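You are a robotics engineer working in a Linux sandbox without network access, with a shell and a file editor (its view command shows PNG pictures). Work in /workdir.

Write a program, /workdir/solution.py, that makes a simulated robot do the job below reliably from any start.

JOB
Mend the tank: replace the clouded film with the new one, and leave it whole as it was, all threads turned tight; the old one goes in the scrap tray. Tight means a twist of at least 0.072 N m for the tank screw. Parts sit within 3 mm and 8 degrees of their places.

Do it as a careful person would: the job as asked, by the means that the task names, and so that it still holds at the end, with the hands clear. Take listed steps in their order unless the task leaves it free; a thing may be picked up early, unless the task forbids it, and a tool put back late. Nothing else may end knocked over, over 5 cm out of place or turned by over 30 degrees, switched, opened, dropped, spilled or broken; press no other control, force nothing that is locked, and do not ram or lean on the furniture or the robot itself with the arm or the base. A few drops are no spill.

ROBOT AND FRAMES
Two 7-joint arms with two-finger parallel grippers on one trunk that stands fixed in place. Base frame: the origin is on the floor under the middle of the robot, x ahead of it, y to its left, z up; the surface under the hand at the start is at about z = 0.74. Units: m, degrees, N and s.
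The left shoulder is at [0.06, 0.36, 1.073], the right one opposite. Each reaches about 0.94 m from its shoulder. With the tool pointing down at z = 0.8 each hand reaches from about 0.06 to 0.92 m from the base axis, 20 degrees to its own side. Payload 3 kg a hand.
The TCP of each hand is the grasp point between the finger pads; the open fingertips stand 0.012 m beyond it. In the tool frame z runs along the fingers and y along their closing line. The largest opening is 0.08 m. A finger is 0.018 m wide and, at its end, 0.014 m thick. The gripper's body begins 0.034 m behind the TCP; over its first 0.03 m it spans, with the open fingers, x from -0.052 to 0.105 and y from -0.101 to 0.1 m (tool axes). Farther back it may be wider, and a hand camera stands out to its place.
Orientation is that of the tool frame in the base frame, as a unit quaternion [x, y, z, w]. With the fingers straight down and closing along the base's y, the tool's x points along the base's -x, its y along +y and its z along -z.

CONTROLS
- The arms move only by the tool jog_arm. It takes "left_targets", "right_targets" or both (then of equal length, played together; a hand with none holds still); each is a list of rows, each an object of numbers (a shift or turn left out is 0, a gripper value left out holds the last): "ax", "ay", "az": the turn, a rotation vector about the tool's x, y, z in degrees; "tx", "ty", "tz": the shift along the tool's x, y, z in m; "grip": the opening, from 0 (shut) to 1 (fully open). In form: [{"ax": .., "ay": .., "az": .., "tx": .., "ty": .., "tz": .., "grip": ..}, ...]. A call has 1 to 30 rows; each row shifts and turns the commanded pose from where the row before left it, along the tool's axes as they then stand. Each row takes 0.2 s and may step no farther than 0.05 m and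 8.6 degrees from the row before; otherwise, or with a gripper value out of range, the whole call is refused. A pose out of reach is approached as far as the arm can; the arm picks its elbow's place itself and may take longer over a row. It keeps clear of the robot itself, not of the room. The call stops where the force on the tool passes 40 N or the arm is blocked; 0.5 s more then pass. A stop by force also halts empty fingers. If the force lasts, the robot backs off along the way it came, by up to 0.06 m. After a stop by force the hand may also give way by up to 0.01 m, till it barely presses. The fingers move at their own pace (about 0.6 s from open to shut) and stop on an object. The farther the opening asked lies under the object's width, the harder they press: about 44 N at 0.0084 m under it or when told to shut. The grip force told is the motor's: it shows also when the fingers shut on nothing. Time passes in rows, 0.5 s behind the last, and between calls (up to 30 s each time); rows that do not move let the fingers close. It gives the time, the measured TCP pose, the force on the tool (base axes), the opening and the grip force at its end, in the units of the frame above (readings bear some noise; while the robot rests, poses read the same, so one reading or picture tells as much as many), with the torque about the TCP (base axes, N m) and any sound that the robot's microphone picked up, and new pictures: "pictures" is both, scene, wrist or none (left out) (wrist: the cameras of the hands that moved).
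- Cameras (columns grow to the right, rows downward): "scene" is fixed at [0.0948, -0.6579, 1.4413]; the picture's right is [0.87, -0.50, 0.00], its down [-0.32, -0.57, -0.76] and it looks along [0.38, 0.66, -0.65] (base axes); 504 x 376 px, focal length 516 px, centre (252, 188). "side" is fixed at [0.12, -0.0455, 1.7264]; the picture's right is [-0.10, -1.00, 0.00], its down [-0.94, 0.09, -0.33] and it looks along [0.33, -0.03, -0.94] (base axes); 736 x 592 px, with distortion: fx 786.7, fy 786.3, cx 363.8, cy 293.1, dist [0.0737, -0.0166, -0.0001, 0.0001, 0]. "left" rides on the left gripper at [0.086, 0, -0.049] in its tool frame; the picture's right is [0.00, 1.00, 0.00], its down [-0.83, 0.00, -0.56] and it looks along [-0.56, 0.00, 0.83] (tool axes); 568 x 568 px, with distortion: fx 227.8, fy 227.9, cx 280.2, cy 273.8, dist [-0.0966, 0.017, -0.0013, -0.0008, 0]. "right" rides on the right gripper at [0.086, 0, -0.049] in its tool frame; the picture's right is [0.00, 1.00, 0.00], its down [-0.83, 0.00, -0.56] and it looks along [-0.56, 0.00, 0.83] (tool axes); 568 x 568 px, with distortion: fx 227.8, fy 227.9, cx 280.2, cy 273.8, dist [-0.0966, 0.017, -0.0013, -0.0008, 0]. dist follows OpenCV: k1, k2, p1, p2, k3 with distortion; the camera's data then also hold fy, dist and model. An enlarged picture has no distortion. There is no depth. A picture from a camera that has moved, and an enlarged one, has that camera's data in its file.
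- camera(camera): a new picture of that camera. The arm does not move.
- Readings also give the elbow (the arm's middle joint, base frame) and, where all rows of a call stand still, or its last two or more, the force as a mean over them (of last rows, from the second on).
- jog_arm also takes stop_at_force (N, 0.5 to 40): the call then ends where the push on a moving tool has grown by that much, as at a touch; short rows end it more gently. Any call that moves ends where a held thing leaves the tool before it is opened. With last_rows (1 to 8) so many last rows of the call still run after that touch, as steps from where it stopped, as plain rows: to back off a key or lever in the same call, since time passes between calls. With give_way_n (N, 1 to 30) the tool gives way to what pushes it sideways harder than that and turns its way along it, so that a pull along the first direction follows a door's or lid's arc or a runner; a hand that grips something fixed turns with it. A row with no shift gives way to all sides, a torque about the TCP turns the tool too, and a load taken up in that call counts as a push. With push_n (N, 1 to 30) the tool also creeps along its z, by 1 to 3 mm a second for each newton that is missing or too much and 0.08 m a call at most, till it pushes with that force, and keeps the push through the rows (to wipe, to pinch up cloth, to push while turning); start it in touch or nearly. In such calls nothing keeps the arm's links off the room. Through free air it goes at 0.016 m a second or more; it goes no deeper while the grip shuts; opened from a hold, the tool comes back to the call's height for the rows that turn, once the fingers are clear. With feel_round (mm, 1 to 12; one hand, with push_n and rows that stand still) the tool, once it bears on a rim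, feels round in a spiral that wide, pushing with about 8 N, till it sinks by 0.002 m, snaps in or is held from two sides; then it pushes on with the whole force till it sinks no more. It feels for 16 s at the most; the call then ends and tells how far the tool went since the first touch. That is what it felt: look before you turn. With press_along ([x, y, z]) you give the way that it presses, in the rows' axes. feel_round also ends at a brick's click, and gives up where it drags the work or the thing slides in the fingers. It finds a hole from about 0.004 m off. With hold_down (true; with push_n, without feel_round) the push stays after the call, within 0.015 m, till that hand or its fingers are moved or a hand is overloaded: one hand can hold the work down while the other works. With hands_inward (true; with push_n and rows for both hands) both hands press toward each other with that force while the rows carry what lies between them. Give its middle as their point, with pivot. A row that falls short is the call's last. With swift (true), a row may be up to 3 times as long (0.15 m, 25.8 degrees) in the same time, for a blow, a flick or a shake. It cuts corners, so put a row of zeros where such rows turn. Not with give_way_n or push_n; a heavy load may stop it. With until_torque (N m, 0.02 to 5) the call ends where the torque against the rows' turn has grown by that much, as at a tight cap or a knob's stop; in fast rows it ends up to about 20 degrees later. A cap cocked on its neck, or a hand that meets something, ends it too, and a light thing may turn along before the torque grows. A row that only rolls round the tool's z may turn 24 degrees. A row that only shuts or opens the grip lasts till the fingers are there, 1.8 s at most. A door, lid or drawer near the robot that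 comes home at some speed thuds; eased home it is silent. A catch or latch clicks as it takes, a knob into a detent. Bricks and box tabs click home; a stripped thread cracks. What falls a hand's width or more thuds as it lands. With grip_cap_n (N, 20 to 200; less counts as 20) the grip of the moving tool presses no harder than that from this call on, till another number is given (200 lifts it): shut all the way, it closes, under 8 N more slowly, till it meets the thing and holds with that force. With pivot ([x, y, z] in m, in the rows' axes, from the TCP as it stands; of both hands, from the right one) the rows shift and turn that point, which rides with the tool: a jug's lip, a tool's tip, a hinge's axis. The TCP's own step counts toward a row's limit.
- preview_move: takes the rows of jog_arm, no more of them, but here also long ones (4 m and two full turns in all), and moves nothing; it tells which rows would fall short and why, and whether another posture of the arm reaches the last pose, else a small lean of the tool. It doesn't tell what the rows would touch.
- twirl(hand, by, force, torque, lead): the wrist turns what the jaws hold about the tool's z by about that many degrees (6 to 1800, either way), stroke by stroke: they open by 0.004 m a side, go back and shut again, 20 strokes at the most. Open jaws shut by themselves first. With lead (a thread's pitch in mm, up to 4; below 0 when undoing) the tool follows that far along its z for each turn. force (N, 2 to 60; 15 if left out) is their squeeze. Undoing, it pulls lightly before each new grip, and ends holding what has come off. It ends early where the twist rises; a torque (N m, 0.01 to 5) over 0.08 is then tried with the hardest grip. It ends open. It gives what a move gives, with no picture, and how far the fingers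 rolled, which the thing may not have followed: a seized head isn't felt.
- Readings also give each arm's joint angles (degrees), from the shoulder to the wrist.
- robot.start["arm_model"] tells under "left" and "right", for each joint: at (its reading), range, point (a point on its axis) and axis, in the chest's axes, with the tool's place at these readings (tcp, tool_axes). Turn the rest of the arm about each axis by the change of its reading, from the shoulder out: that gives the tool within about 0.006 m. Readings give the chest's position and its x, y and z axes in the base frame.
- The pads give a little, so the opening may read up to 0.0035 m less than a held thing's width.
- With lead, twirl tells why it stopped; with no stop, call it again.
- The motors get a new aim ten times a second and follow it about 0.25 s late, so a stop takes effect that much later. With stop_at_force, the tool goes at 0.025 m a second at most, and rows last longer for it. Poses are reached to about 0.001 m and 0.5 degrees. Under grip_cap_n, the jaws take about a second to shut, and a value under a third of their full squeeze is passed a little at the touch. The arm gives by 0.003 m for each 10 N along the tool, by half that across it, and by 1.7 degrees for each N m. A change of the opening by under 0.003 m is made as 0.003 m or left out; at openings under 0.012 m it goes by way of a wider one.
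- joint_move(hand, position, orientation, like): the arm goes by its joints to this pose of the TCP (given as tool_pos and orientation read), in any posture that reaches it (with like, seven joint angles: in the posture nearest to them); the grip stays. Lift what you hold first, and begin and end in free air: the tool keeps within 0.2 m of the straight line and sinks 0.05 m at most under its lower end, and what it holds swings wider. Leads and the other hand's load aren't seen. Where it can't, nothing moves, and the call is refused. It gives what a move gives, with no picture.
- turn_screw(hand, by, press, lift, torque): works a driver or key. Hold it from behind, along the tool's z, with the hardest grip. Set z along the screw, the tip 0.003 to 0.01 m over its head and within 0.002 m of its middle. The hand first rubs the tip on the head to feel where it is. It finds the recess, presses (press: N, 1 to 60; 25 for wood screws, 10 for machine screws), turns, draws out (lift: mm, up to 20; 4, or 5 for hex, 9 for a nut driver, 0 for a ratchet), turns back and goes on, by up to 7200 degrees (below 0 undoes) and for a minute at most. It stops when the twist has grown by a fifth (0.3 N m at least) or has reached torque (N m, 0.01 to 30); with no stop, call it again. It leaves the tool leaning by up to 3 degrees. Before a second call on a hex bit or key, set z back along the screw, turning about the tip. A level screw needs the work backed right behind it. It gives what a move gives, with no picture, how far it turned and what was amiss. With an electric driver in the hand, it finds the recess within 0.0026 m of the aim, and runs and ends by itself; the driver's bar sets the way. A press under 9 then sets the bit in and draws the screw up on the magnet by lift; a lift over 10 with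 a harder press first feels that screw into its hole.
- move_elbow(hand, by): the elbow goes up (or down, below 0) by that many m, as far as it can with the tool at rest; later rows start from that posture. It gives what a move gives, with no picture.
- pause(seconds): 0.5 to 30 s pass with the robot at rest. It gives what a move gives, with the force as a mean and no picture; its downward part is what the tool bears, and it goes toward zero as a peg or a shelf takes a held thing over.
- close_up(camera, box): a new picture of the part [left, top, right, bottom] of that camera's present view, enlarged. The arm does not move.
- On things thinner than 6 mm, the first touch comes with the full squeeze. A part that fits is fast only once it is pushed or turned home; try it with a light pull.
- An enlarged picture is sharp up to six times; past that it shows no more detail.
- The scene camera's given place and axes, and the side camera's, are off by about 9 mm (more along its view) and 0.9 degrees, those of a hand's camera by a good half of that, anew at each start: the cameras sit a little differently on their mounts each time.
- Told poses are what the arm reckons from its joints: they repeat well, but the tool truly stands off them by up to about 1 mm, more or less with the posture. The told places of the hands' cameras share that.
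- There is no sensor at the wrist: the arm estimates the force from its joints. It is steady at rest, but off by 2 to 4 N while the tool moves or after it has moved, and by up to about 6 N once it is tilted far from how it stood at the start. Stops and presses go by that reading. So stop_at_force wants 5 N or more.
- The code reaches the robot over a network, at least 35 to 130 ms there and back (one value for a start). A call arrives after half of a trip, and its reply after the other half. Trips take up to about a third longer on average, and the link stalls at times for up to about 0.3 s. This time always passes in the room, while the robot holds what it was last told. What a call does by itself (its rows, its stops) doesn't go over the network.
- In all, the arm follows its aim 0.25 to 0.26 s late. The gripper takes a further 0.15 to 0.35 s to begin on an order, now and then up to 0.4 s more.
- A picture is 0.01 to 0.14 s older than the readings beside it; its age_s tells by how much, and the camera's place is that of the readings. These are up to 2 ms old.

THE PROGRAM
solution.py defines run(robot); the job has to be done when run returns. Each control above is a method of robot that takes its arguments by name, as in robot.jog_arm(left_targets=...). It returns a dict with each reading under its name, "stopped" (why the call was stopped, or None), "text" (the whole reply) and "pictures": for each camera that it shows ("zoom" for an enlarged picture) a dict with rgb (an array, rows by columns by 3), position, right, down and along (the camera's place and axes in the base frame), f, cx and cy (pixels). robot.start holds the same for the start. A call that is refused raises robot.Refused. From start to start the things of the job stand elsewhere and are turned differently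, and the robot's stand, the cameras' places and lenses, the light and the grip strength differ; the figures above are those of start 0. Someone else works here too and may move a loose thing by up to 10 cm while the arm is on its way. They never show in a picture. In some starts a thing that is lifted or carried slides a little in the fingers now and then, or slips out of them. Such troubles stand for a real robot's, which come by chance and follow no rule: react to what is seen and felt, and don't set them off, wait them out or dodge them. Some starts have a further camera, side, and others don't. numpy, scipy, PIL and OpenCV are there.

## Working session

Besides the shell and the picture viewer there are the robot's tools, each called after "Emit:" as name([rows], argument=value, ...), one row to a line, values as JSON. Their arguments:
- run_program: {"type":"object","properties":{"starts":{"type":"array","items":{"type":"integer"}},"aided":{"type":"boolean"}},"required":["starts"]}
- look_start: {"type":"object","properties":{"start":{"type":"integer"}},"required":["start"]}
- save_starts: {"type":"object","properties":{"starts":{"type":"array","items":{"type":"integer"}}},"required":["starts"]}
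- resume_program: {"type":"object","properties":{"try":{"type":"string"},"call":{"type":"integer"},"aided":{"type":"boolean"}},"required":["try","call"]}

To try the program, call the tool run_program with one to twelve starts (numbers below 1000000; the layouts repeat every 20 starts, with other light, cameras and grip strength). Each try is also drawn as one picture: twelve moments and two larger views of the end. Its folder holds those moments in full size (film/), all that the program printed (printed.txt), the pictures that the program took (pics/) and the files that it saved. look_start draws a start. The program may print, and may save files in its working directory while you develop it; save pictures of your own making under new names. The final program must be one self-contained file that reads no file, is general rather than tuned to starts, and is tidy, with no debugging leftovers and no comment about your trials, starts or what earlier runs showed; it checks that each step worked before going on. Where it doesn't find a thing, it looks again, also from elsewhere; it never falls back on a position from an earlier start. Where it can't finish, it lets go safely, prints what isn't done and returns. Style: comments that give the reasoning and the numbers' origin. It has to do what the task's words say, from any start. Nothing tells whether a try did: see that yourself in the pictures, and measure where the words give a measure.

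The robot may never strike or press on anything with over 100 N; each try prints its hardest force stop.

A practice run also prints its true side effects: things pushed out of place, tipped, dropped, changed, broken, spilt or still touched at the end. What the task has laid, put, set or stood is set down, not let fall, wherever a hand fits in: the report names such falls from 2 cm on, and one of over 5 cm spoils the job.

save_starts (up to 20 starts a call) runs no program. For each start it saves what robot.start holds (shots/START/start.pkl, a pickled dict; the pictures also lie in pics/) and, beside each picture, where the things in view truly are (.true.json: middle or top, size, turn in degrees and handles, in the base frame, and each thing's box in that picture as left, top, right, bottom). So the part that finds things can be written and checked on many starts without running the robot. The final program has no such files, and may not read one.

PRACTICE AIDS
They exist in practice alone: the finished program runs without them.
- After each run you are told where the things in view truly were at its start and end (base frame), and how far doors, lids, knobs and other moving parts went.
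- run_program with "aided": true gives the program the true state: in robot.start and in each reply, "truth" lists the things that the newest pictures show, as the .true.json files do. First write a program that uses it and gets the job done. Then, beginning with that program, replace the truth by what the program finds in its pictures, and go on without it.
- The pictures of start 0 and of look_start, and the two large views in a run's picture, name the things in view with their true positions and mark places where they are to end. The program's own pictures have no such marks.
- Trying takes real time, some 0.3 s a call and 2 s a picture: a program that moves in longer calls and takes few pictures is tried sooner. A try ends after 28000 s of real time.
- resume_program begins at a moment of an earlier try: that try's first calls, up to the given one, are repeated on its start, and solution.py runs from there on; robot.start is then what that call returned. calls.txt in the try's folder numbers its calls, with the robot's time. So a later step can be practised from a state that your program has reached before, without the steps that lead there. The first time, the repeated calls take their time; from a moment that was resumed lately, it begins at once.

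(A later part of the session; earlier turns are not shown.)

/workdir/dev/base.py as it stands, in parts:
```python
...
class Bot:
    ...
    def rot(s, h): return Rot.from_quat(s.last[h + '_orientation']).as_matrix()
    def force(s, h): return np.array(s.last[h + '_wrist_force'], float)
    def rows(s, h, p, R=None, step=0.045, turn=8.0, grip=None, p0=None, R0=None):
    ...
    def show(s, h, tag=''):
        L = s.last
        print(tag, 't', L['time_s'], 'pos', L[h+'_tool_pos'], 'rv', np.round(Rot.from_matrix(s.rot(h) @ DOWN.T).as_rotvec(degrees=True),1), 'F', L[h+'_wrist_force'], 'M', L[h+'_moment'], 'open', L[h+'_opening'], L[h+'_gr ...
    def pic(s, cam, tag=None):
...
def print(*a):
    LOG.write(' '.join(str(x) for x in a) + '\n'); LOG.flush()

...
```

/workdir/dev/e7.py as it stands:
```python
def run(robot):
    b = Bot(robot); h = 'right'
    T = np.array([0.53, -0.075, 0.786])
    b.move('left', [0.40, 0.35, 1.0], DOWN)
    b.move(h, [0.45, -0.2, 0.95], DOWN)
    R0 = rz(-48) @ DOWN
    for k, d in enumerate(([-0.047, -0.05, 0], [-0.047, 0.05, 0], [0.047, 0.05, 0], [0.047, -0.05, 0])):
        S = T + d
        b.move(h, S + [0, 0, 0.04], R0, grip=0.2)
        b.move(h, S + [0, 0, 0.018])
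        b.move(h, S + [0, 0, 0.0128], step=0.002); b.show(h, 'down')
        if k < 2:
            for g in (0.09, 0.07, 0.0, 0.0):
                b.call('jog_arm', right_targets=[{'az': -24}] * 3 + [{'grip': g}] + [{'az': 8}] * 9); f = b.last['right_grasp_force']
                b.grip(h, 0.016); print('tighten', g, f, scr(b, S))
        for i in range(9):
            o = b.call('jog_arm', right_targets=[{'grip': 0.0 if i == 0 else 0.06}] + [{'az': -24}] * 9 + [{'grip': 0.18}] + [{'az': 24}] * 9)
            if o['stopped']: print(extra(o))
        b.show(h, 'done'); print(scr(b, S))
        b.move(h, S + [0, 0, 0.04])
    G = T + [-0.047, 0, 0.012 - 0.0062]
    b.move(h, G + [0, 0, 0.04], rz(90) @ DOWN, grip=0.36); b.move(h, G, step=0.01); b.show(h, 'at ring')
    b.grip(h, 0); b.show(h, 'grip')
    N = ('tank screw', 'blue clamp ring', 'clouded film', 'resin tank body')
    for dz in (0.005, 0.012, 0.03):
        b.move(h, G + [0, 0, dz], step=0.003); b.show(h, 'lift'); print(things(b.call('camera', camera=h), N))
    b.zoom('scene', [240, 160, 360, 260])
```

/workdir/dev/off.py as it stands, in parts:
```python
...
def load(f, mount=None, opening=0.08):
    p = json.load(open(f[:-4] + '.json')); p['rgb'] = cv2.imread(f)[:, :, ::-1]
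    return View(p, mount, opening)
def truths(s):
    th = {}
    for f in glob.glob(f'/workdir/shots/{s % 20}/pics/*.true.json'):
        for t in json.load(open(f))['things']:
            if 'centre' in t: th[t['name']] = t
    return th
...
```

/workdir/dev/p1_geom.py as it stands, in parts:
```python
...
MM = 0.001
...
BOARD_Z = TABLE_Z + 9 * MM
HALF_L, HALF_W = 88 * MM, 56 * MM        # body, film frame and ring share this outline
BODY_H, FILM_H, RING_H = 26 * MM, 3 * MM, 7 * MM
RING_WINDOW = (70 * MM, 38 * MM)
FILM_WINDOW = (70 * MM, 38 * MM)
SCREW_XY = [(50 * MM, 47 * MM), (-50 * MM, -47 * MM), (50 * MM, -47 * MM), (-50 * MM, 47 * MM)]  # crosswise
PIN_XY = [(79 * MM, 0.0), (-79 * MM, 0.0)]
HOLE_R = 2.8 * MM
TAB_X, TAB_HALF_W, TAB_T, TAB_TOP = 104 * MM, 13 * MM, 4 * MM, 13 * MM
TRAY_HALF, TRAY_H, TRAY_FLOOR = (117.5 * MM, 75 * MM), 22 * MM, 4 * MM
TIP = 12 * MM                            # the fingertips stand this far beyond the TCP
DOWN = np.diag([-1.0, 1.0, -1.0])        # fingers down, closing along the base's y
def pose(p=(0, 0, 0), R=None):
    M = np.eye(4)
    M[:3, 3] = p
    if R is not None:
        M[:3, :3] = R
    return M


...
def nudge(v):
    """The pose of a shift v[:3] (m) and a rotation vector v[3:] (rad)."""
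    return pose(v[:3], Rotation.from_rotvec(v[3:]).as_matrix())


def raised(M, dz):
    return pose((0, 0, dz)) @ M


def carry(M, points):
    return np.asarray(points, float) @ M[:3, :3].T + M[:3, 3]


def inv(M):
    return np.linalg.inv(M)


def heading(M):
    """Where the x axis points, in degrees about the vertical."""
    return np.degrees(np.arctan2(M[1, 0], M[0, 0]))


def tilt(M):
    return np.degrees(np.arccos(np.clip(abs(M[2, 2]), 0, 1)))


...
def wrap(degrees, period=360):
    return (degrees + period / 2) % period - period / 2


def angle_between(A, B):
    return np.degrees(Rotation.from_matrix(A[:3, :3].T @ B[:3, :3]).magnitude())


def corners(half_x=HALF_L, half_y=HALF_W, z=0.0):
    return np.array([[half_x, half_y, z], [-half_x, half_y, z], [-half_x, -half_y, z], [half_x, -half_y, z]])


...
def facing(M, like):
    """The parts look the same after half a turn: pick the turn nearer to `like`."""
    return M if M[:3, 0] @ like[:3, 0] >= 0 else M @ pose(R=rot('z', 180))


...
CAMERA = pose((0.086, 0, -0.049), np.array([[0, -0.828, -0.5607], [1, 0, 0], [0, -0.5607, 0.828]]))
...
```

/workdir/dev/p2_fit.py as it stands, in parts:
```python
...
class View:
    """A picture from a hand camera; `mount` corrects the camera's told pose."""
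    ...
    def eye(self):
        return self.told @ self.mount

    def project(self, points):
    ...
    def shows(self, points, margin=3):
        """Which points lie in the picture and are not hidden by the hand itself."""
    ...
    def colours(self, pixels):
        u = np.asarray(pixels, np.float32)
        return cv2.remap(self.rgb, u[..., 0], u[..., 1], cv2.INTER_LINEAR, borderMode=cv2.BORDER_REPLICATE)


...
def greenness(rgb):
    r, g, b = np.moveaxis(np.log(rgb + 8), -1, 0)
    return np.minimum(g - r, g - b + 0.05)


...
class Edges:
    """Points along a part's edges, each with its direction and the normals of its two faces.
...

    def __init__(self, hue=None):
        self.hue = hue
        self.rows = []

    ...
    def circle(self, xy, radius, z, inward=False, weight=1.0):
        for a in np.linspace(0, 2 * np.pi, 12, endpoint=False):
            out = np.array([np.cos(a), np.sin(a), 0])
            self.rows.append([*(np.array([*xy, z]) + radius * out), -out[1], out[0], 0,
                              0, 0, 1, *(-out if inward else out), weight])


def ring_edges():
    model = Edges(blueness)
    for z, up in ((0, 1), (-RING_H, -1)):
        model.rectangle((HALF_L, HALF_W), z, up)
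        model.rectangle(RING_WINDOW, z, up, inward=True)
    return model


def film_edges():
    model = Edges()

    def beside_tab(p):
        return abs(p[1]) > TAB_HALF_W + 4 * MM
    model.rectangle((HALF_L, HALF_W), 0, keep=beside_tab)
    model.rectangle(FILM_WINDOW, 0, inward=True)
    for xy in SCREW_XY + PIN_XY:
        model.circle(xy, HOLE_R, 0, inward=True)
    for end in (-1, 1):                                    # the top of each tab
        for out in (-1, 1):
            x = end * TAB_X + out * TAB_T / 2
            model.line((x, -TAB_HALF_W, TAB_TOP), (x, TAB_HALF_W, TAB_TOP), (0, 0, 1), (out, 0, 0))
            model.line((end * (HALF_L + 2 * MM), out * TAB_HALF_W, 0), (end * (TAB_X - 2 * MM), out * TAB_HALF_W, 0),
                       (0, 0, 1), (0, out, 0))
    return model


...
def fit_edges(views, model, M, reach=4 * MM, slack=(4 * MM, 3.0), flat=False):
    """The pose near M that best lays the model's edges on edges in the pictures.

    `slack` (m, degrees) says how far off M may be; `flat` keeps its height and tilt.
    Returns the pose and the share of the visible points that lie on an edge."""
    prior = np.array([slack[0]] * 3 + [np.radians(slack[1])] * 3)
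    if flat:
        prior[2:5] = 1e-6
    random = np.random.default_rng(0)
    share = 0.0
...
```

View /workdir/v/a.png

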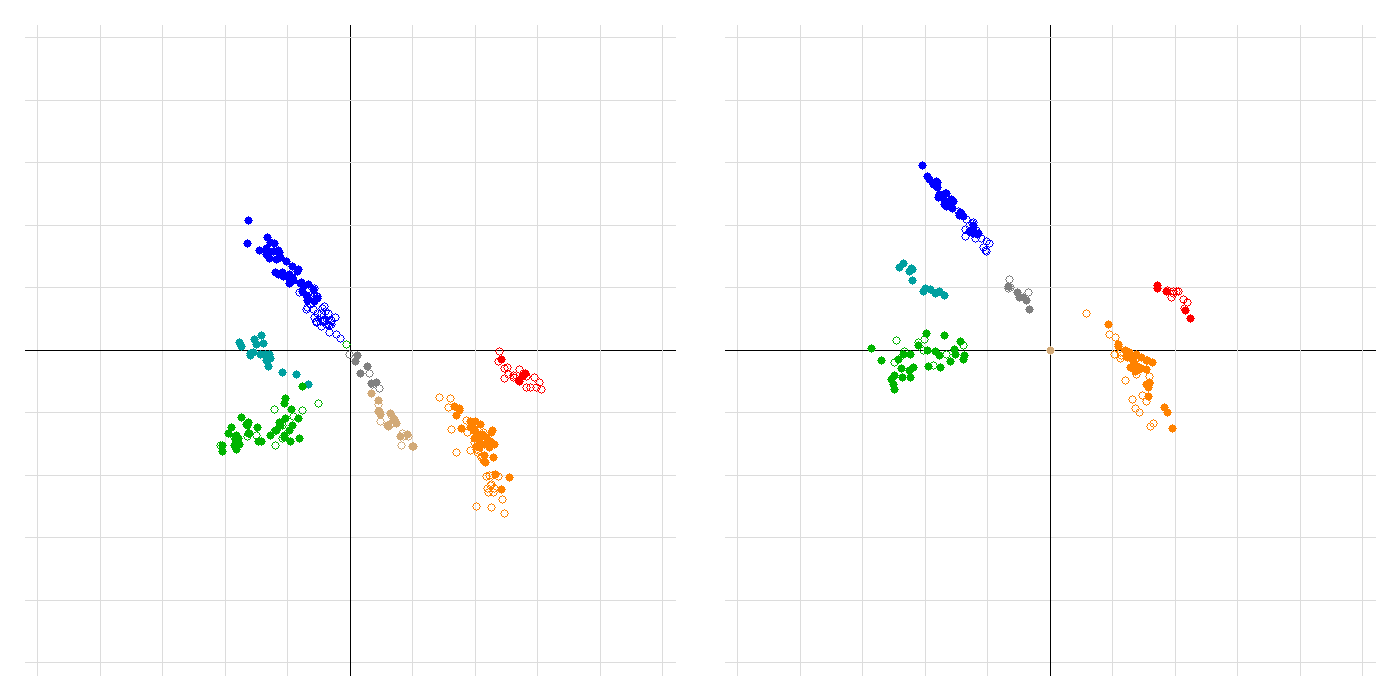

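```bash
cd /workdir; sed -i 's/np.minimum(g - r, g - b + 0.05)/np.minimum(g - r, g - b)/' dev/p2_fit.py
cat > dev/p3_find.py <<'E'
# ---------------------------------------------------------------------------
# Finding the parts by their colour, roughly, anywhere in a picture
# ---------------------------------------------------------------------------
CELL = 3 * MM


def plan(view, z, centre=(0.5, 0.0), half=(0.4, 0.65)):
    """The picture laid out on the level plane at height z: points, colours, and which are seen."""
    x, y = (c + np.arange(-h, h, CELL) for c, h in zip(centre, half))
    points = np.stack(np.meshgrid(x, y, [z], indexing='ij'), -1)[:, :, 0]
    return points, view.colours(view.project(points)), view.shows(points)


def find_shape(view, hue, ramp, z, half, window=None):
    """Level poses of a coloured rectangle or frame: the best match, if there is a fair one.

    `ramp` runs from surely another colour to surely this one.  The colour must fill the
    shape and end at its edge, which rules out the leaflet's smaller drawings."""
    points, rgb, seen = plan(view, z)
    mask = (np.interp(hue(rgb), ramp, (0, 1)) * seen).astype(np.float32)
    band = 15 * MM
    size = int(np.hypot(half[0] + band, half[1] + band) / CELL) + 1
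    grid = np.stack(np.mgrid[-size:size + 1, -size:size + 1], -1) * CELL
    best, found = 0.25, []
    for turn in range(0, 180, 3):
        local = np.abs(grid @ rot('z', turn)[:2, :2])
        shape = (local < half).all(-1)
        if window:
            shape &= (local > window).any(-1)
        around = (local < np.add(half, band)).all(-1) & ~shape
        kernel = (shape / shape.sum() - around / around.sum()).astype(np.float32)
        score = cv2.filter2D(mask, -1, kernel, borderType=cv2.BORDER_CONSTANT)
        at = np.unravel_index(score.argmax(), score.shape)
        if score[at] > best:
            best, found = score[at], [pose(points[at], rot('z', turn))]
    return found


def find_tabs(view, hue, thresholds, z):
    """Level poses of a film, from pairs of coloured spots as far apart as its tabs; likeliest first."""
    points, rgb, seen = plan(view, z + TAB_TOP / 2)
    value = hue(rgb)
    spots = []
    for threshold in thresholds:           # one tab may lie in the light and one in the shade
        count, labels, stats, _ = cv2.connectedComponentsWithStats(((value > threshold) & seen).astype(np.uint8))
        for label in range(1, count):
            # A tab covers 26 x 18 mm; seen at a slant, its upright hides part of that or adds to it.
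            area = stats[label, cv2.CC_STAT_AREA] * CELL ** 2
            if 120 * MM ** 2 < area < 1300 * MM ** 2 and stats[label, 2:4].max() * CELL < 55 * MM:
                spot = labels == label
                middle = points[spot].mean(0)
                if all(np.linalg.norm(middle - other) > 15 * MM for other, _ in spots):
                    spots.append((middle, area * (np.median(value[spot]) - thresholds[0] + 0.05)))
    pairs = []
    for (a, mass_a), (b, mass_b) in combinations(spots, 2):
        miss = abs(np.linalg.norm(a - b) - 2 * (TAB_X - 4 * MM))
        if miss < 30 * MM:
            M = pose((*(a + b)[:2] / 2, z), rot('z', np.degrees(np.arctan2(*(a - b)[1::-1]))))
            pairs.append((min(mass_a, mass_b) / (miss + 15 * MM), M))
    return [M for _, M in sorted(pairs, key=lambda p: -p[0])][:3]
E
cat > dev/t4.py <<'E'
exec(open('/workdir/dev/off.py').read())
files = [(s, f) for s in (0,1,2,3,8,9) for f in (f'runs/008_start{s}/pics/002_left.png', f'runs/008_start{s}/pics/004_right.png')]
files += [(s, f'shots/{s}/pics/000_{h}.png') for s in range(20) for h in ('left', 'right')]
for s, f in files:
    v = load(f); th = truths(s); t = time.time()
    R = find_shape(v, blueness, (-0.15, 0.25), 0.786, (HALF_L, HALF_W), RING_WINDOW)
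    T = find_shape(v, redness, (0.25, 0.45), 0.765, TRAY_HALF)
    F = find_tabs(v, greenness, (0.03, 0.1, 0.2), 0.76); O = find_tabs(v, orangeness, (0.3, 0.37, 0.44, 0.51), 0.778)
    def err(L, n): return [np.round(np.r_[(M[:2, 3] - th[n]['centre'][:2]) * 1000, wrap(heading(M) - th[n]['yaw'] + (90 if n == 'scrap tray' else 0), 180)]).astype(int).tolist() for M in L]
    print(s, f[-9:-4], 'ring', err(R, 'blue clamp ring'), 'tray', err(T, 'scrap tray'), 'film', err(F, 'film')[:2], 'old', err(O, 'clouded film')[:2], '%.1f' % (time.time() - t))
E
python dev/t4.py
```

```text
0 _left ring [[-1, 10, 0]] tray [[5, 18, -3]] film [[2, 2, 1], [15, 198, 8]] old [[2, 6, 0], [-92, -111, -81]] 4.2
0 right ring [[-1, 4, 0]] tray [[5, 6, 0]] film [[336, 159, -15]] old [[3, 9, 1], [-95, -128, -72]] 3.9
1 _left ring [[-14, 0, 0]] tray [[31, 29, -39]] film [[-16, -1, 1], [3, 203, 24]] old [[-10, -7, 1]] 4.2
1 right ring [[-2, -6, 0]] tray [[1, 2, 0]] film [[2, -9, 0]] old [[-1, -2, -1], [-78, -160, -53]] 3.8
2 _left ring [[-4, 2, 0]] tray [[2, 7, -3]] film [[-3, 0, 1], [76, 93, -76]] old [[-3, 0, 1], [-97, -122, -79]] 4.0
2 right ring [[-10, 5, 0]] tray [[-7, 10, 0]] film [[-6, -2, 3], [173, 62, 43]] old [[-7, 6, 1], [-103, -128, -72]] 4.0
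3 _left ring [[-1, 7, 0]] tray [[8, 21, -3]] film [[0, 4, 1], [301, 189, -30]] old [[1, 1, 1], [-57, 185, 35]] 3.7
3 right ring [[-1, 1, 0]] tray [[2, 3, 0]] film [[-1, 5, 0], [188, 76, 33]] old [[0, 6, 0], [-93, -131, -70]] 3.7
8 _left ring [[-8, 6, 0]] tray [[40, 38, -39]] film [[-4, 5, 1], [-81, 109, 81]] old [[-5, 2, 0]] 3.9
8 right ring [[1, 12, 0]] tray [[7, 8, -3]] film [[311, 105, -74]] old [[4, 17, -1], [-101, -128, -70]] 3.5
9 _left ring [[-11, 8, 0]] tray [[-5, 7, 3]] film [[-6, 1, 0], [282, -529, 1]] old [[-6, 4, 1], [-101, -133, -71]] 3.6
9 right ring [[-11, -4, 0]] tray [[-5, 1, 0]] film [[-4, -9, 0], [235, -755, 20]] old [[-9, -3, -1], [-91, -208, 55]] 3.6
0 _left ring [[8, 7, 0]] tray [] film [[11, 1, 1], [20, 198, 10]] old [[12, 6, 2], [28, -4, 10]] 3.6
0 right ring [[2, 7, 0]] tray [[2, 6, -3]] film [[308, -192, -8], [313, -13, 23]] old [[2, 15, 0], [25, -197, 13]] 4.1
1 _left ring [[-14, -3, 0]] tray [] film [[-14, -3, 0], [257, 343, 74]] old [[-10, -8, 1]] 4.3
1 right ring [[1, -6, 0]] tray [[4, 2, 0]] film [[4, -8, 0]] old [[1, -2, -1], [-89, -129, -72]] 3.7
2 _left ring [[-4, 2, 0]] tray [[2, 4, -3]] film [[-4, -1, 1], [173, 59, 43]] old [[-3, 0, 1], [-97, -124, -78]] 4.0
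2 right ring [[-7, 8, 0]] tray [[-4, 10, 0]] film [[429, -412, 84], [340, -442, -41]] old [[-6, 8, 0]] 3.9
3 _left ring [[2, 4, 0]] tray [] film [[1, 3, 1], [177, 69, 34]] old [[-49, 186, 32]] 4.0
3 right ring [[-1, 1, 0]] tray [[2, 0, 0]] film [[-1, -1, 3], [181, -29, -27]] old [[-1, 5, 0], [-92, -134, -68]] 3.7
4 _left ring [[-3, 2, 0]] tray [[18, 22, -12]] film [[-2, -1, 0], [2, 166, 62]] old [[-1, -2, 1]] 3.6
4 right ring [[-6, -4, 0]] tray [[-3, 1, 0]] film [[300, -225, 18]] old [[-4, 1, 0], [-95, -138, -68]] 3.9
5 _left ring [[8, 12, 0]] tray [] film [[7, 6, 0], [29, 236, -64]] old [[6, 9, 0], [-41, 189, 32]] 4.2
5 right ring [[-7, 0, 0]] tray [[-1, 2, -3]] film [[211, -243, 46]] old [[-6, 7, -1]] 3.8
6 _left ring [[5, 7, 0]] tray [[17, 24, -6]] film [[5, 5, 0], [-32, 194, 42]] old [[7, 5, 1]] 4.1
6 right ring [[-1, 4, 0]] tray [[-1, 3, 0]] film [[223, -296, 60], [245, -188, -54]] old [[-1, 7, 0]] 4.2
7 _left ring [[-13, 5, 0]] tray [] film [[-14, 5, 1], [184, 8, -1]] old [[-11, 0, 1]] 4.0
7 right ring [[-13, -7, 0]] tray [[11, -11, 3]] film [[316, -839, -61], [329, -835, -69]] old [[-13, -4, 0]] 3.8
8 _left ring [[-5, 9, 0]] tray [] film [[-3, 6, 1], [-83, 109, 82]] old [] 3.7
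8 right ring [[-2, 12, 0]] tray [[-2, 11, 0]] film [[300, -232, 78], [188, 17, 6]] old [[-3, 18, -1], [-99, -128, -68]] 3.6
9 _left ring [[-5, 5, 0]] tray [[-2, 10, -3]] film [[-2, 1, 0], [30, 207, 9]] old [[-5, 3, 0], [-99, 150, 64]] 3.9
9 right ring [[-8, -4, 0]] tray [[-2, 1, 0]] film [[223, -785, 56], [253, -821, 56]] old [[-7, -4, -1], [-97, -131, -73]] 3.7
10 _left ring [[-4, -1, 0]] tray [] film [[-2, 0, 0], [215, 196, -18]] old [[-2, -6, 0]] 3.7
10 right ring [[8, -1, 0]] tray [[50, -38, 87]] film [[326, -935, -70], [339, -952, -71]] old [] 4.3
11 _left ring [[-4, 7, 0]] tray [[5, 24, -6]] film [[-4, 3, 1], [27, 184, 46]] old [[-2, 7, 1], [12, 13, -6]] 3.9
11 right ring [[5, -2, 0]] tray [[8, 3, 3]] film [[327, -284, 87], [352, -166, -21]] old [[5, 0, 0]] 4.0
12 _left ring [[-12, -1, 0]] tray [] film [[-11, 2, -1], [36, 255, 6]] old [[-12, -5, 0]] 4.2
12 right ring [[0, -1, 0]] tray [[6, 1, 0]] film [] old [[2, 1, 0], [-96, -131, -73]] 4.3
13 _left ring [[-3, -4, 0]] tray [[3, -8, -3]] film [[-2, -10, 0], [334, -781, -84]] old [[-2, -9, 0], [-98, -131, -79]] 4.1
13 right ring [[3, -1, 0]] tray [[0, 1, 0]] film [[259, -907, -80], [287, -892, 82]] old [[3, 1, -1]] 3.7
14 _left ring [[7, -9, 0]] tray [[16, -1, 0]] film [[8, -7, 0], [343, -570, 90]] old [[12, -14, 1], [-86, -133, -83]] 3.7
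14 right ring [[-5, -3, 0]] tray [[-2, -1, 0]] film [[-1, -4, -1], [287, 281, 21]] old [[-2, 1, -1], [-99, -131, -72]] 3.9
15 _left ring [[2, -4, 0]] tray [] film [[1, -2, -1], [253, -488, 43]] old [[2, -7, 0]] 4.0
15 right ring [[-4, -4, 0]] tray [[-4, 1, 0]] film [[275, -273, 70], [276, -334, -74]] old [[-4, 0, 0], [19, -200, 13]] 4.0
16 _left ring [[0, -2, 0]] tray [] film [[1, -2, -1], [164, -103, 24]] old [[0, -3, 0]] 3.9
16 right ring [[3, -14, 0]] tray [[6, -9, 0]] film [[299, -193, -62], [265, -24, -53]] old [[1, -8, 1]] 3.9
17 _left ring [[5, 5, 0]] tray [] film [[7, 2, 0], [-5, 194, 13]] old [[6, 0, 0]] 4.1
17 right ring [[5, -4, 0]] tray [[8, -2, 0]] film [[338, 114, -30], [112, -115, -89]] old [[5, 2, -1]] 4.1
18 _left ring [[-7, 0, 0]] tray [[-4, 11, 0]] film [[-8, -4, 0], [211, -527, 7]] old [[-6, -6, 1]] 4.0
18 right ring [[-4, -6, 0]] tray [[26, -10, -3]] film [[248, -769, 17], [245, -304, 41]] old [[-4, -1, 0]] 4.0
19 _left ring [[2, -6, 0]] tray [[29, 14, -18]] film [[-3, -3, 0], [262, -239, -73]] old [[2, -9, 1]] 3.8
19 right ring [[2, -6, 0]] tray [[5, 2, 0]] film [[4, -19, -2], [227, -193, -57]] old [[2, -2, 0]] 3.8
```

```bash
cd /workdir; cat > dev/p4_hand.py <<'E'
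# ---------------------------------------------------------------------------
# A hand: moving, gripping and looking
# ---------------------------------------------------------------------------
class Trouble(Exception):
    """A step could not be finished."""


def upright(p, yaw=0.0):
    """The hand's pose with the fingers straight down, turned by `yaw` about the vertical."""
    return pose(p, rot('z', yaw) @ DOWN)


class Hand:
    """Rows add up on the commanded pose, which the robot doesn't tell: `aim` keeps track of it."""

    def __init__(self, robot, side):
        self.robot, self.side = robot, side
        self.inward = -1 if side == 'left' else 1      # the sign of y toward the other hand
        self.lens = robot.start['pictures'][side]
        self.mount = np.eye(4)
        self.reply = robot.start
        self.aim = self.pose

    def reading(self, name):
        return np.array(self.reply[f'{self.side}_{name}'], float)

    @property
    def pose(self):
        return pose(self.reading('tool_pos'), Rotation.from_quat(self.reading('orientation')).as_matrix())

    @property
    def opening(self):
        return float(self.reading('opening'))

    def yaw(self, M):
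        """The hand's turn about the vertical, counted the way round that the wrist can go.

        The last joint's range is centred on a turn of about 70 degrees toward the other hand."""
        return 70 * self.inward + wrap(heading(pose(R=M[:3, :3] @ DOWN)) - 70 * self.inward)

    def line(self, start, end, step=0.04, turn=8.0):
        """Poses along the straight way from start to end, at most `step` m and `turn` degrees apart."""
        yaws = self.yaw(start), self.yaw(end)
        leans = [rot('z', -y) @ M[:3, :3] for y, M in zip(yaws, (start, end))]
        swing = Rotation.from_matrix(leans[0].T @ leans[1]).as_rotvec()
        shift = end[:3, 3] - start[:3, 3]
        count = int(max(np.linalg.norm(shift) / step,
                        (abs(yaws[1] - yaws[0]) + np.degrees(np.linalg.norm(swing))) / turn) + 0.999) or 1
        return [pose(start[:3, 3] + s * shift, rot('z', yaws[0] + s * (yaws[1] - yaws[0])) @ leans[0]
                     @ Rotation.from_rotvec(s * swing).as_matrix()) for s in np.arange(1, count + 1) / count]

    def rows(self, steps):
        """Rows for a list of steps: poses to pass through, and openings (m) to wait for."""
        rows, last = [], self.aim
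        for step in steps:
            if np.ndim(step):
                change = inv(last) @ step
                numbers = [*change[:3, 3], *Rotation.from_matrix(change[:3, :3]).as_rotvec(degrees=True)]
                rows.append({k: round(float(n), 7) for k, n in zip(('tx', 'ty', 'tz', 'ax', 'ay', 'az'), numbers)
                             if abs(n) > 1e-7})
                last = step
            else:
                rows.append({'grip': step / 0.08})
        return rows, last

    def run(self, steps, **options):
        """Play the steps.  Returns whether they ran to their end."""
        for first in range(0, len(steps), 30):
            rows, self.aim = self.rows(steps[first:first + 30])
            self.reply = self.robot.jog_arm(**{f'{self.side}_targets': rows}, **options)
            dbg_move(self, rows, options)  #DBG
            if self.reply['stopped'] or self.off_aim(12 * MM, 4):
                self.aim = self.pose
                return False
        return True

    def off_aim(self, distance, degrees):
        return (np.linalg.norm(self.pose[:3, 3] - self.aim[:3, 3]) > distance
                or angle_between(self.pose, self.aim) > degrees)

    def go(self, *poses, step=0.04, turn=8.0, **options):
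        """Move along straight lines through the poses.  Returns whether the hand got there."""
        ends = [self.aim, *poses]
        return self.run([M for a, b in zip(ends, ends[1:]) for M in self.line(a, b, step, turn)], **options)

    def fly(self, *poses, **options):
        """A move through free air.  There the hand is where it is told to be, within the joints'
        friction of about 0.5 mm, so each arrival refines the reckoning of the commanded pose."""
        arrived = self.go(*poses, **options)
        if arrived and self.off_aim(1.5 * MM, 0.7):
            self.aim = self.pose
            arrived = self.go(poses[-1], **options)
        change = inv(self.aim) @ self.pose
        self.aim = self.aim @ nudge(0.3 * np.r_[change[:3, 3], Rotation.from_matrix(change[:3, :3]).as_rotvec()])
        return arrived

    def travel(self, end, height):
        """Up to `height`, across, and down to the end pose."""
        way = [raised(M, max(0.0, height - M[2, 3])) for M in (self.aim, end)]
        if not self.fly(*way, end):
            raise Trouble(f'the {self.side} hand could not get to {np.round(end[:3, 3], 2)}')

    def grip(self, opening):
        self.run([opening])
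        return self.opening

    def view(self, points=None):
        """A picture from the hand's camera, enlarged to the given points as far as it shows them."""
        self.reply = self.robot.pause(seconds=0.5)     # the picture may be older than the reading
        if points is not None:
            whole = View(self.lens, self.mount)
            whole.told = self.pose @ CAMERA
            size = whole.rgb.shape[0] - 1
            u = np.clip(whole.project(points), 0, size)
            half = max(np.ptp(u, axis=0).max() / 2 + 25, 48)       # sharp up to six times
            if half < 0.4 * size:
                middle = np.clip((u.min(0) + u.max(0)) / 2, half, size - half)
                box = [int(n) for n in (*(middle - half), *(middle + half))]
                reply = self.robot.close_up(camera=self.side, box=box)
                dbg_pic(self, reply)  #DBG
                return View(reply['pictures']['zoom'], self.mount, self.opening)
        reply = self.robot.camera(camera=self.side)
        dbg_pic(self, reply)  #DBG
        return View(reply['pictures'][self.side], self.mount, self.opening)

    def see(self, model, M, reach=4 * MM, slack=(3 * MM, 2.0), flat=False):
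        """Look at a part that is about at M.  Returns its pose and how well it fits."""
        view = self.view(carry(M, np.array(model.rows)[:, :3]))
        found, share = fit_edges([view], model, M, reach, slack, flat)
        dbg_fit(view, model, M, found, share)  #DBG
        return found, share


E
cat > dev/dbg.py <<'E'
import pickle, builtins
np.set_printoptions(precision=2, suppress=True, linewidth=250)
_LOG = open('log.txt', 'w'); _N = {'pic': 0, 'call': 0, 't': 0.0, 'truth': None}
def dbg(*a):
    _LOG.write('[%d %.0f] ' % (_N['call'], _N['t']) + ' '.join(str(x) for x in a) + '\n'); _LOG.flush()
def vec(M): return np.r_[M[:3, 3] * 1000, Rotation.from_matrix(M[:3, :3]).as_rotvec(degrees=True)]
def dbg_move(h, rows, options):
    r = h.reply; P = h.pose
    err = np.r_[(P[:3, 3] - h.aim[:3, 3]) * 1000, Rotation.from_matrix(P[:3, :3] @ h.aim[:3, :3].T).as_rotvec(degrees=True)]
    ex = {k: v for k, v in r.items() if not k.startswith(('left', 'right', 'chest')) and k not in ('text', 'pictures', 'truth', 'time_s') and v is not None}
    dbg('  ', h.side[0], len(rows), options or '', 'at', P[:3, 3] * 1000, 'yaw %.0f' % h.yaw(P), 'err', err, 'F', h.reading('wrist_force'), 'M', h.reading('moment'), 'open %.1f/%.0f' % (h.opening * 1000, h.reading('grasp_force')), 'J7', h.reading('joint angles')[6], str(ex)[:200] if ex else '')
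def dbg_pic(h, reply):
    tr = reply.get('truth')
    if tr is not None:
        tr = tr['things'] if isinstance(tr, dict) else tr
        L = [(t['name'][:7], t['centre'], t['yaw'], t['tilt']) for t in tr if 'centre' in t and t['name'] in ('film', 'clouded film', 'blue clamp ring', 'tank screw', 'resin tank body')]
        dbg('      truth', str(L).replace(' ', '').replace("'", ''))
def dbg_fit(view, model, M, found, share):
    dbg('    fit', model.name, 'share %.2f' % share, 'pose', found[:3, 3] * 1000, 'head %.2f tilt %.2f' % (heading(found), tilt(found)), 'moved', vec(inv(M) @ found))
    _N['pic'] += 1
    im = np.ascontiguousarray(view.rgb[:, :, ::-1].astype(np.uint8))
    rows = np.array(model.rows); P = carry(found, rows[:, :3])
    sight = carry(inv(found), view.eye[:3, 3]) - rows[:, :3]
    f1, f2 = (sight * rows[:, 6:9]).sum(1) > 0, (sight * rows[:, 9:12]).sum(1) > 0
    use = ((f1 != f2) if model.hue else (f1 | f2)) & view.shows(P)
    for u in view.project(P[use]): cv2.circle(im, tuple(int(n) for n in np.round(u * 16)), 12, (0, 255, 255), -1, cv2.LINE_AA, 4)
    cv2.imwrite('fit_%03d_%s.jpg' % (_N['call'], model.name), im)
    _FITS.append(dict(call=_N['call'], model=model.name, M=M, found=found, share=share, mount=view.mount, opening=view.opening)); pickle.dump(_FITS, open('fits.pkl', 'wb'))
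_FITS = []
class Counted:
    def __init__(s, robot): s._r = robot
    def __getattr__(s, k):
        f = getattr(s._r, k)
        if k in ('start', 'Refused'): return f
        def g(**kw):
            out = f(**kw); _N['call'] += 1; _N['t'] = out.get('time_s', _N['t']); return out
        return g
def print(*a):
    dbg('PRINT', *a); builtins.print(*a)


E
python - <<'E'
s=open('/workdir/dev/p2_fit.py').read()
s=s.replace("""    def __init__(self, hue=None):
        self.hue = hue
""","""    def __init__(self, name, hue=None):
        self.name, self.hue = name, hue
""").replace("Edges(blueness)","Edges('ring', blueness)").replace("model = Edges()","model = Edges('film')")
s=s.replace("RING_WINDOW","WINDOW").replace("FILM_WINDOW","WINDOW")
open('/workdir/dev/p2_fit.py','w').write(s)
s=open('/workdir/dev/p1_geom.py').read()
s=s.replace("RING_WINDOW = (70 * MM, 38 * MM)\nFILM_WINDOW = (70 * MM, 38 * MM)\n","WINDOW = (70 * MM, 38 * MM)\n").replace("TAB_TOP = 104 * MM, 13 * MM, 4 * MM, 13 * MM","TAB_TOP = 104 * MM, 13 * MM, 4 * MM, 12.7 * MM")
open('/workdir/dev/p1_geom.py','w').write(s)
E
sed -i 's/RING_WINDOW/WINDOW/' dev/t4.py
head -20 runs/009_start0/calls.txt | cut -c1-220; cat runs/009_start0/log.txt | head -30 | cut -c1-260; cat dev/e7.py
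```

```text
1 2.8 s jog_arm
2 4.4 s jog_arm
3 6.3 s jog_arm
4 7.2 s jog_arm
5 8.4 s jog_arm
6 12.6 s jog_arm
7 13.8 s jog_arm
8 14.0 s camera
9 18.0 s jog_arm
10 19.2 s jog_arm
11 19.4 s camera
12 23.2 s jog_arm
13 25.1 s jog_arm
14 25.3 s camera
15 29.3 s jog_arm
16 30.9 s jog_arm
17 31.0 s camera
18 36.2 s jog_arm
19 41.5 s jog_arm
20 46.6 s jog_arm
down t 8.4 pos [0.4823, -0.1256, 0.7989] rv [ -0.1   0.  -47.9] F [0.5, -0.3, 0.3] M [-0.07, 0.14, 0.21] open 0.0155 0.0 J [17.2, 21.0, 10.2, 139.6, -11.0, 20.1, 85.0] stop None
tighten 0.09 29.8 ([0.483, -0.125, 0.78], -96.0, 0, [0.771, 0.79])
tighten 0.07 31.7 ([0.483, -0.125, 0.78], -98.0, 0, [0.771, 0.79])
tighten 0.0 43.8 ([0.483, -0.125, 0.78], -105.0, 0, [0.771, 0.79])
tighten 0.0 43.8 ([0.483, -0.125, 0.78], -105.0, 0, [0.771, 0.79])
done t 77.6 pos [0.483, -0.1255, 0.7984] rv [ -0.1   0.2 -48.5] F [0.1, 2.8, 0.8] M [-0.32, 0.02, 0.19] open 0.0142 0.0 J [16.5, 21.2, 10.8, 139.3, -10.7, 20.4, 85.1] stop None
([0.483, -0.125, 0.784], 15.0, 0, [0.774, 0.793])
down t 82.0 pos [0.482, -0.0255, 0.7986] rv [ -0.1   0.2 -47.9] F [0.5, 1.1, 0.6] M [-0.26, 0.11, 0.21] open 0.0172 0.0 J [24.1, 27.2, 13.0, 128.3, -13.2, 25.9, 95.6] stop None
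tighten 0.09 28.9 ([0.483, -0.025, 0.78], -95.0, 0, [0.771, 0.79])
tighten 0.07 20.4 ([0.483, -0.025, 0.78], -97.0, 0, [0.771, 0.79])
tighten 0.0 44.3 ([0.482, -0.025, 0.78], -104.0, 0, [0.771, 0.79])
tighten 0.0 44.3 ([0.483, -0.025, 0.78], -104.0, 0, [0.771, 0.79])
{'stopped': 'stopped in row 13 (right hand): the force on the tool passed its limit at 40 N (the readings are from after the stop); the commanded pose is now the measured one', 'time_s': 124.5, 'stops so far': '1, the hardest at 40 N'}
done t 131.9 pos [0.4826, -0.0254, 0.7986] rv [  0.   -0.1 -65.8] F [-1.0, 4.1, -0.5] M [-0.05, 0.1, 0.2] open 0.0079 31.3 J [-34.8, 79.2, 76.8, 121.8, -87.5, 73.2, -208.9] stop None
([0.483, -0.026, 0.783], 162.0, 0, [0.773, 0.792])
down t 136.2 pos [0.4821, -0.025, 0.8053] rv [  0.    0.1 -65.9] F [-3.0, 0.7, 16.2] M [-0.21, -0.09, 0.24] open 0.016 0.1 J [-35.4, 80.2, 78.1, 122.1, -87.8, 74.6, -208.8] stop None
done t 147.6 pos [0.4824, -0.0255, 0.8057] rv [  0.   -0.2 -65.8] F [-0.5, 3.0, -0.2] M [-0.25, 0.11, 0.25] open 0.0081 23.7 J [-35.4, 79.8, 78.1, 122.2, -87.9, 74.7, -208.7] stop None
([0.574, -0.02, 0.787], -90.0, 0, [0.778, 0.797])
down t 152.5 pos [0.4814, -0.0377, 0.8062] rv [  0.   -0.2 -66.4] F [0.9, 0.9, 1.0] M [-0.14, 0.02, 0.17] open 0.0161 0.1 J [-38.0, 82.1, 79.2, 123.8, -89.5, 76.7, -208.6] stop None
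done t 162.7 pos [0.481, -0.0375, 0.8062] rv [  0.   -0.2 -65.9] F [0.6, -0.1, 1.5] M [0.08, 0.08, 0.14] open 0.004 0.0 J [-38.0, 82.0, 79.2, 123.8, -89.5, 76.7, -209.0] stop None
([0.568, -0.117, 0.787], -88.0, 0, [0.778, 0.797])
at ring t 166.8 pos [0.4816, -0.0374, 0.8053] rv [  0.   -0.4 -66.4] F [0.0, -1.0, 29.6] M [-0.59, 0.37, 0.3] open 0.0293 0.6 J [-37.4, 80.1, 78.2, 123.6, -88.3, 74.8, -208.6] stop None
grip t 167.9 pos [0.48, -0.0375, 0.8036] rv [  0.2  -0.4 -66.3] F [0.2, -0.4, -0.2] M [-0.02, -0.04, 0.09] open 0.0 0.1 J [-37.6, 79.9, 77.9, 124.1, -88.7, 74.4, -208.4] stop stopped in row 1 (right hand): the force on the tool passed its limit 
lift t 168.9 pos [0.4801, -0.0378, 0.8078] rv [  0.2  -0.4 -66.3] F [0.9, -0.4, 1.4] M [-0.03, 0.01, -0.01] open 0.0 0.1 J [-37.7, 79.6, 78.4, 124.2, -88.2, 74.6, -208.5] stop None
[('blue clamp ring', [0.53, -0.063, 0.786], -90.0, 2, [0.778, 0.794]), ('tank screw', [0.483, -0.014, 0.788], 161.0, 2, [0.779, 0.798]), ('tank screw', [0.483, -0.114, 0.785], 30.0, 2, [0.775, 0.795]), ('tank screw', [0.577, -0.013, 0.786], -90.0, 2, [0.777, 0
lift t 170.2 pos [0.4801, -0.0377, 0.8153] rv [  0.2  -0.4 -66.3] F [-0.4, 0.9, 0.0] M [-0.19, -0.11, -0.03] open 0.0 0.1 J [-38.0, 79.1, 79.1, 124.4, -87.4, 74.9, -208.6] stop None
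[('blue clamp ring', [0.53, -0.063, 0.786], -90.0, 2, [0.778, 0.794]), ('tank screw', [0.483, -0.014, 0.788], 161.0, 2, [0.779, 0.798]), ('tank screw', [0.483, -0.114, 0.785], 30.0, 2, [0.775, 0.795]), ('tank screw', [0.577, -0.013, 0.786], -90.0, 2, [0.777, 0
lift t 172.4 pos [0.4802, -0.0377, 0.8331] rv [  0.2  -0.4 -66.3] F [0.6, 1.2, 1.0] M [-0.16, 0.01, 0.0] open 0.0 0.0 J [-38.8, 80.1, 82.0, 124.8, -86.7, 77.8, -208.8] stop None
[('blue clamp ring', [0.53, -0.063, 0.786], -90.0, 2, [0.778, 0.794]), ('tank screw', [0.483, -0.014, 0.788], 161.0, 2, [0.779, 0.798]), ('tank screw', [0.483, -0.114, 0.785], 30.0, 2, [0.775, 0.795]), ('tank screw', [0.577, -0.013, 0.786], -90.0, 2, [0.777, 0
def run(robot):
    b = Bot(robot); h = 'right'
    T = np.array([0.53, -0.075, 0.786])
    b.move('left', [0.40, 0.35, 1.0], DOWN)
    b.move(h, [0.45, -0.2, 0.95], DOWN)
    R0 = rz(-48) @ DOWN
    for k, d in enumerate(([-0.047, -0.05, 0], [-0.047, 0.05, 0], [0.047, 0.05, 0], [0.047, -0.05, 0])):
        S = T + d
        b.move(h, S + [0, 0, 0.04], R0, grip=0.2)
        b.move(h, S + [0, 0, 0.018])
        b.move(h, S + [0, 0, 0.0128], step=0.002); b.show(h, 'down')
        if k < 2:
            for g in (0.09, 0.07, 0.0, 0.0):
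                b.call('jog_arm', right_targets=[{'az': -24}] * 3 + [{'grip': g}] + [{'az': 8}] * 9); f = b.last['right_grasp_force']
                b.grip(h, 0.016); print('tighten', g, f, scr(b, S))
        for i in range(9):
            o = b.call('jog_arm', right_targets=[{'grip': 0.0 if i == 0 else 0.06}] + [{'az': -24}] * 9 + [{'grip': 0.18}] + [{'az': 24}] * 9)
            if o['stopped']: print(extra(o))
        b.show(h, 'done'); print(scr(b, S))
        b.move(h, S + [0, 0, 0.04])
    G = T + [-0.047, 0, 0.012 - 0.0062]
    b.move(h, G + [0, 0, 0.04], rz(90) @ DOWN, grip=0.36); b.move(h, G, step=0.01); b.show(h, 'at ring')
    b.grip(h, 0); b.show(h, 'grip')
    N = ('tank screw', 'blue clamp ring', 'clouded film', 'resin tank body')
    for dz in (0.005, 0.012, 0.03):
        b.move(h, G + [0, 0, dz], step=0.003); b.show(h, 'lift'); print(things(b.call('camera', camera=h), N))
    b.zoom('scene', [240, 160, 360, 260])
```

```bash
cd /workdir; cat > dev/p5_job.py <<'E'
# ---------------------------------------------------------------------------
# The job
# ---------------------------------------------------------------------------
RING, FILM = ring_edges(), film_edges()
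RING_TOP = BOARD_Z + BODY_H + FILM_H + 8 * MM
HEAD_D, HEAD_H, PITCH, FREE_RISE = 8.5 * MM, 4 * MM, 0.8 * MM, 3.4 * MM
STROKE = (-180, 20)                      # the left hand's roll at the ends of a stroke
GOOD = 0.55


class Job:
    def __init__(self, robot):
        self.left, self.right = Hand(robot, 'left'), Hand(robot, 'right')
        self.ring = None
        self.head_z = {}

    def rest(self, hand):
        y = self.ring[1, 3] - 0.4 * hand.inward
        hand.travel(upright((0.38, y, 1.05)), 0.95)

    def find_tank(self):
        hand = self.left
        for x, y in ((0.42, 0.3), (0.42, 0.12), (0.55, 0.3)):
            hand.travel(upright((x, y, 1.06)), 1.06)
            view = hand.view()
            for M in find_shape(view, blueness, (-0.15, 0.25), RING_TOP, (HALF_L, HALF_W), WINDOW):
                self.ring = facing(M, pose(R=rot('z', 90)))
                return
        raise Trouble('no tank in sight')

    def calibrate(self, hand):
        s = hand.inward
        views, poses = [], []
        for R in (rot('z', -20 * s), rot('z', 60 * s), rot('z', 130 * s), rot('z', 90 * s) @ rot('y', 18),
                  rot('x', 20 * s), rot('y', -15)):
            hand.fly(pose(self.ring[:3, 3] - R @ DOWN @ (0, 0, 0.14), R @ DOWN))
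            view = hand.view(carry(self.ring, corners(HALF_L + 0.01, HALF_W + 0.01)))
            M, share = fit_edges([view], RING, self.ring, 20 * MM, (10 * MM, 2.5))
            dbg_fit(view, RING, self.ring, M, share)  #DBG
            if share > GOOD:
                views.append(view)
                poses.append(M)
        if len(views) < 4:
            raise Trouble(f'the {hand.side} camera does not show the clamp ring clearly')
        hand.mount, self.ring, spread = calibrate(views, poses)
        dbg('CAL', hand.side, len(views), 'mount', vec(hand.mount), 'ring', vec(self.ring), 'spread %.2f' % (spread * 1000))  #DBG

    def over_screw(self, i):
        hand = self.left
        spot = carry(self.ring, (*SCREW_XY[i], 0))
        hand.travel(upright(spot + (0, 0, TIP + 25 * MM), np.mean(STROKE)), spot[2] + TIP + 25 * MM)
        M, share = hand.see(RING, self.ring)
        if share < GOOD:
            raise Trouble('lost sight of the clamp ring')
        self.ring = M
        return carry(M, (*SCREW_XY[i], 0))

    def touch_head(self, spot, rise):
        hand = self.left
        top = upright(spot + (0, 0, TIP + HEAD_H + rise), np.mean(STROKE))
        hand.go(raised(top, 5 * MM), turn=20 if False else 8)
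        hand.run([0.0] + hand.line(hand.aim, raised(top, -2.5 * MM), step=2 * MM))
        z = hand.pose[2, 3]
        hand.run([raised(top, 5 * MM), 15 * MM])
        return z

    def turn(self, spot, z, degrees):
        hand = self.left
        start, end = STROKE if degrees < 0 else STROKE[::-1]
        strokes = int(np.ceil(abs(degrees) / abs(end - start) - 0.01))
        end = start - degrees / strokes
        low = np.array([*spot[:2], z])
        high = low + (0, 0, 6 * MM)
        for _ in range(strokes):
            now = upright(high, hand.yaw(hand.aim))
            steps = ([15 * MM] + hand.line(hand.aim, now) + hand.line(now, upright(high, start), turn=24)
                     + hand.line(upright(high, start), upright(low, start), step=3 * MM) + [0.0]
                     + hand.line(upright(low, start), upright(low, end), turn=20))
            if not hand.run(steps) or abs(hand.opening - HEAD_D) > 2.5 * MM:
                raise Trouble('lost the screw')
        now = upright(high + (0, 0, 5 * MM), hand.yaw(hand.aim))
        hand.run([15 * MM] + hand.line(hand.aim, now) + hand.line(now, upright(now[:3, 3], np.mean(STROKE)), turn=24))

    def undo_screws(self):
        for i in range(4):
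            spot = self.over_screw(i)
            self.head_z[i] = self.touch_head(spot, 0)
            dbg('HEAD', i, 'z', self.head_z[i], 'vs vision %.2f' % ((self.head_z[i] - spot[2] - TIP - HEAD_H) * 1000))  #DBG
            self.turn(spot, self.head_z[i] - HEAD_H + 1.2 * MM, -2000)
            rise = self.touch_head(spot, FREE_RISE) - self.head_z[i]
            dbg('RISE', i, '%.2f' % (rise * 1000))  #DBG


def run(robot):
    robot = Counted(robot)  #DBG
    job = Job(robot)
    try:
        job.right.travel(upright((0.38, -0.42, 1.05)), 1.05)
        job.find_tank()
        job.rest(job.left)
        job.calibrate(job.right)
        job.rest(job.right)
        job.calibrate(job.left)
        job.undo_screws()
        job.over_screw(0)
    except Trouble as trouble:
        print('Not done:', trouble)
    pickle.dump(dict(ring=job.ring, head_z=job.head_z, mounts=(job.left.mount, job.right.mount), aims=(job.left.aim, job.right.aim), call=_N['call']), open('state.pkl', 'wb'))  #DBG
E
cat > build.sh <<'E'
#!/bin/bash
# dev build: with logging
cd /workdir; cat dev/p1_geom.py dev/dbg.py dev/p2_fit.py dev/p3_find.py <(echo; echo) dev/p4_hand.py dev/p5_job.py "$@" > solution.py; python -m py_compile solution.py
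E
chmod +x build.sh; ./build.sh
```

```text
(no output)
```

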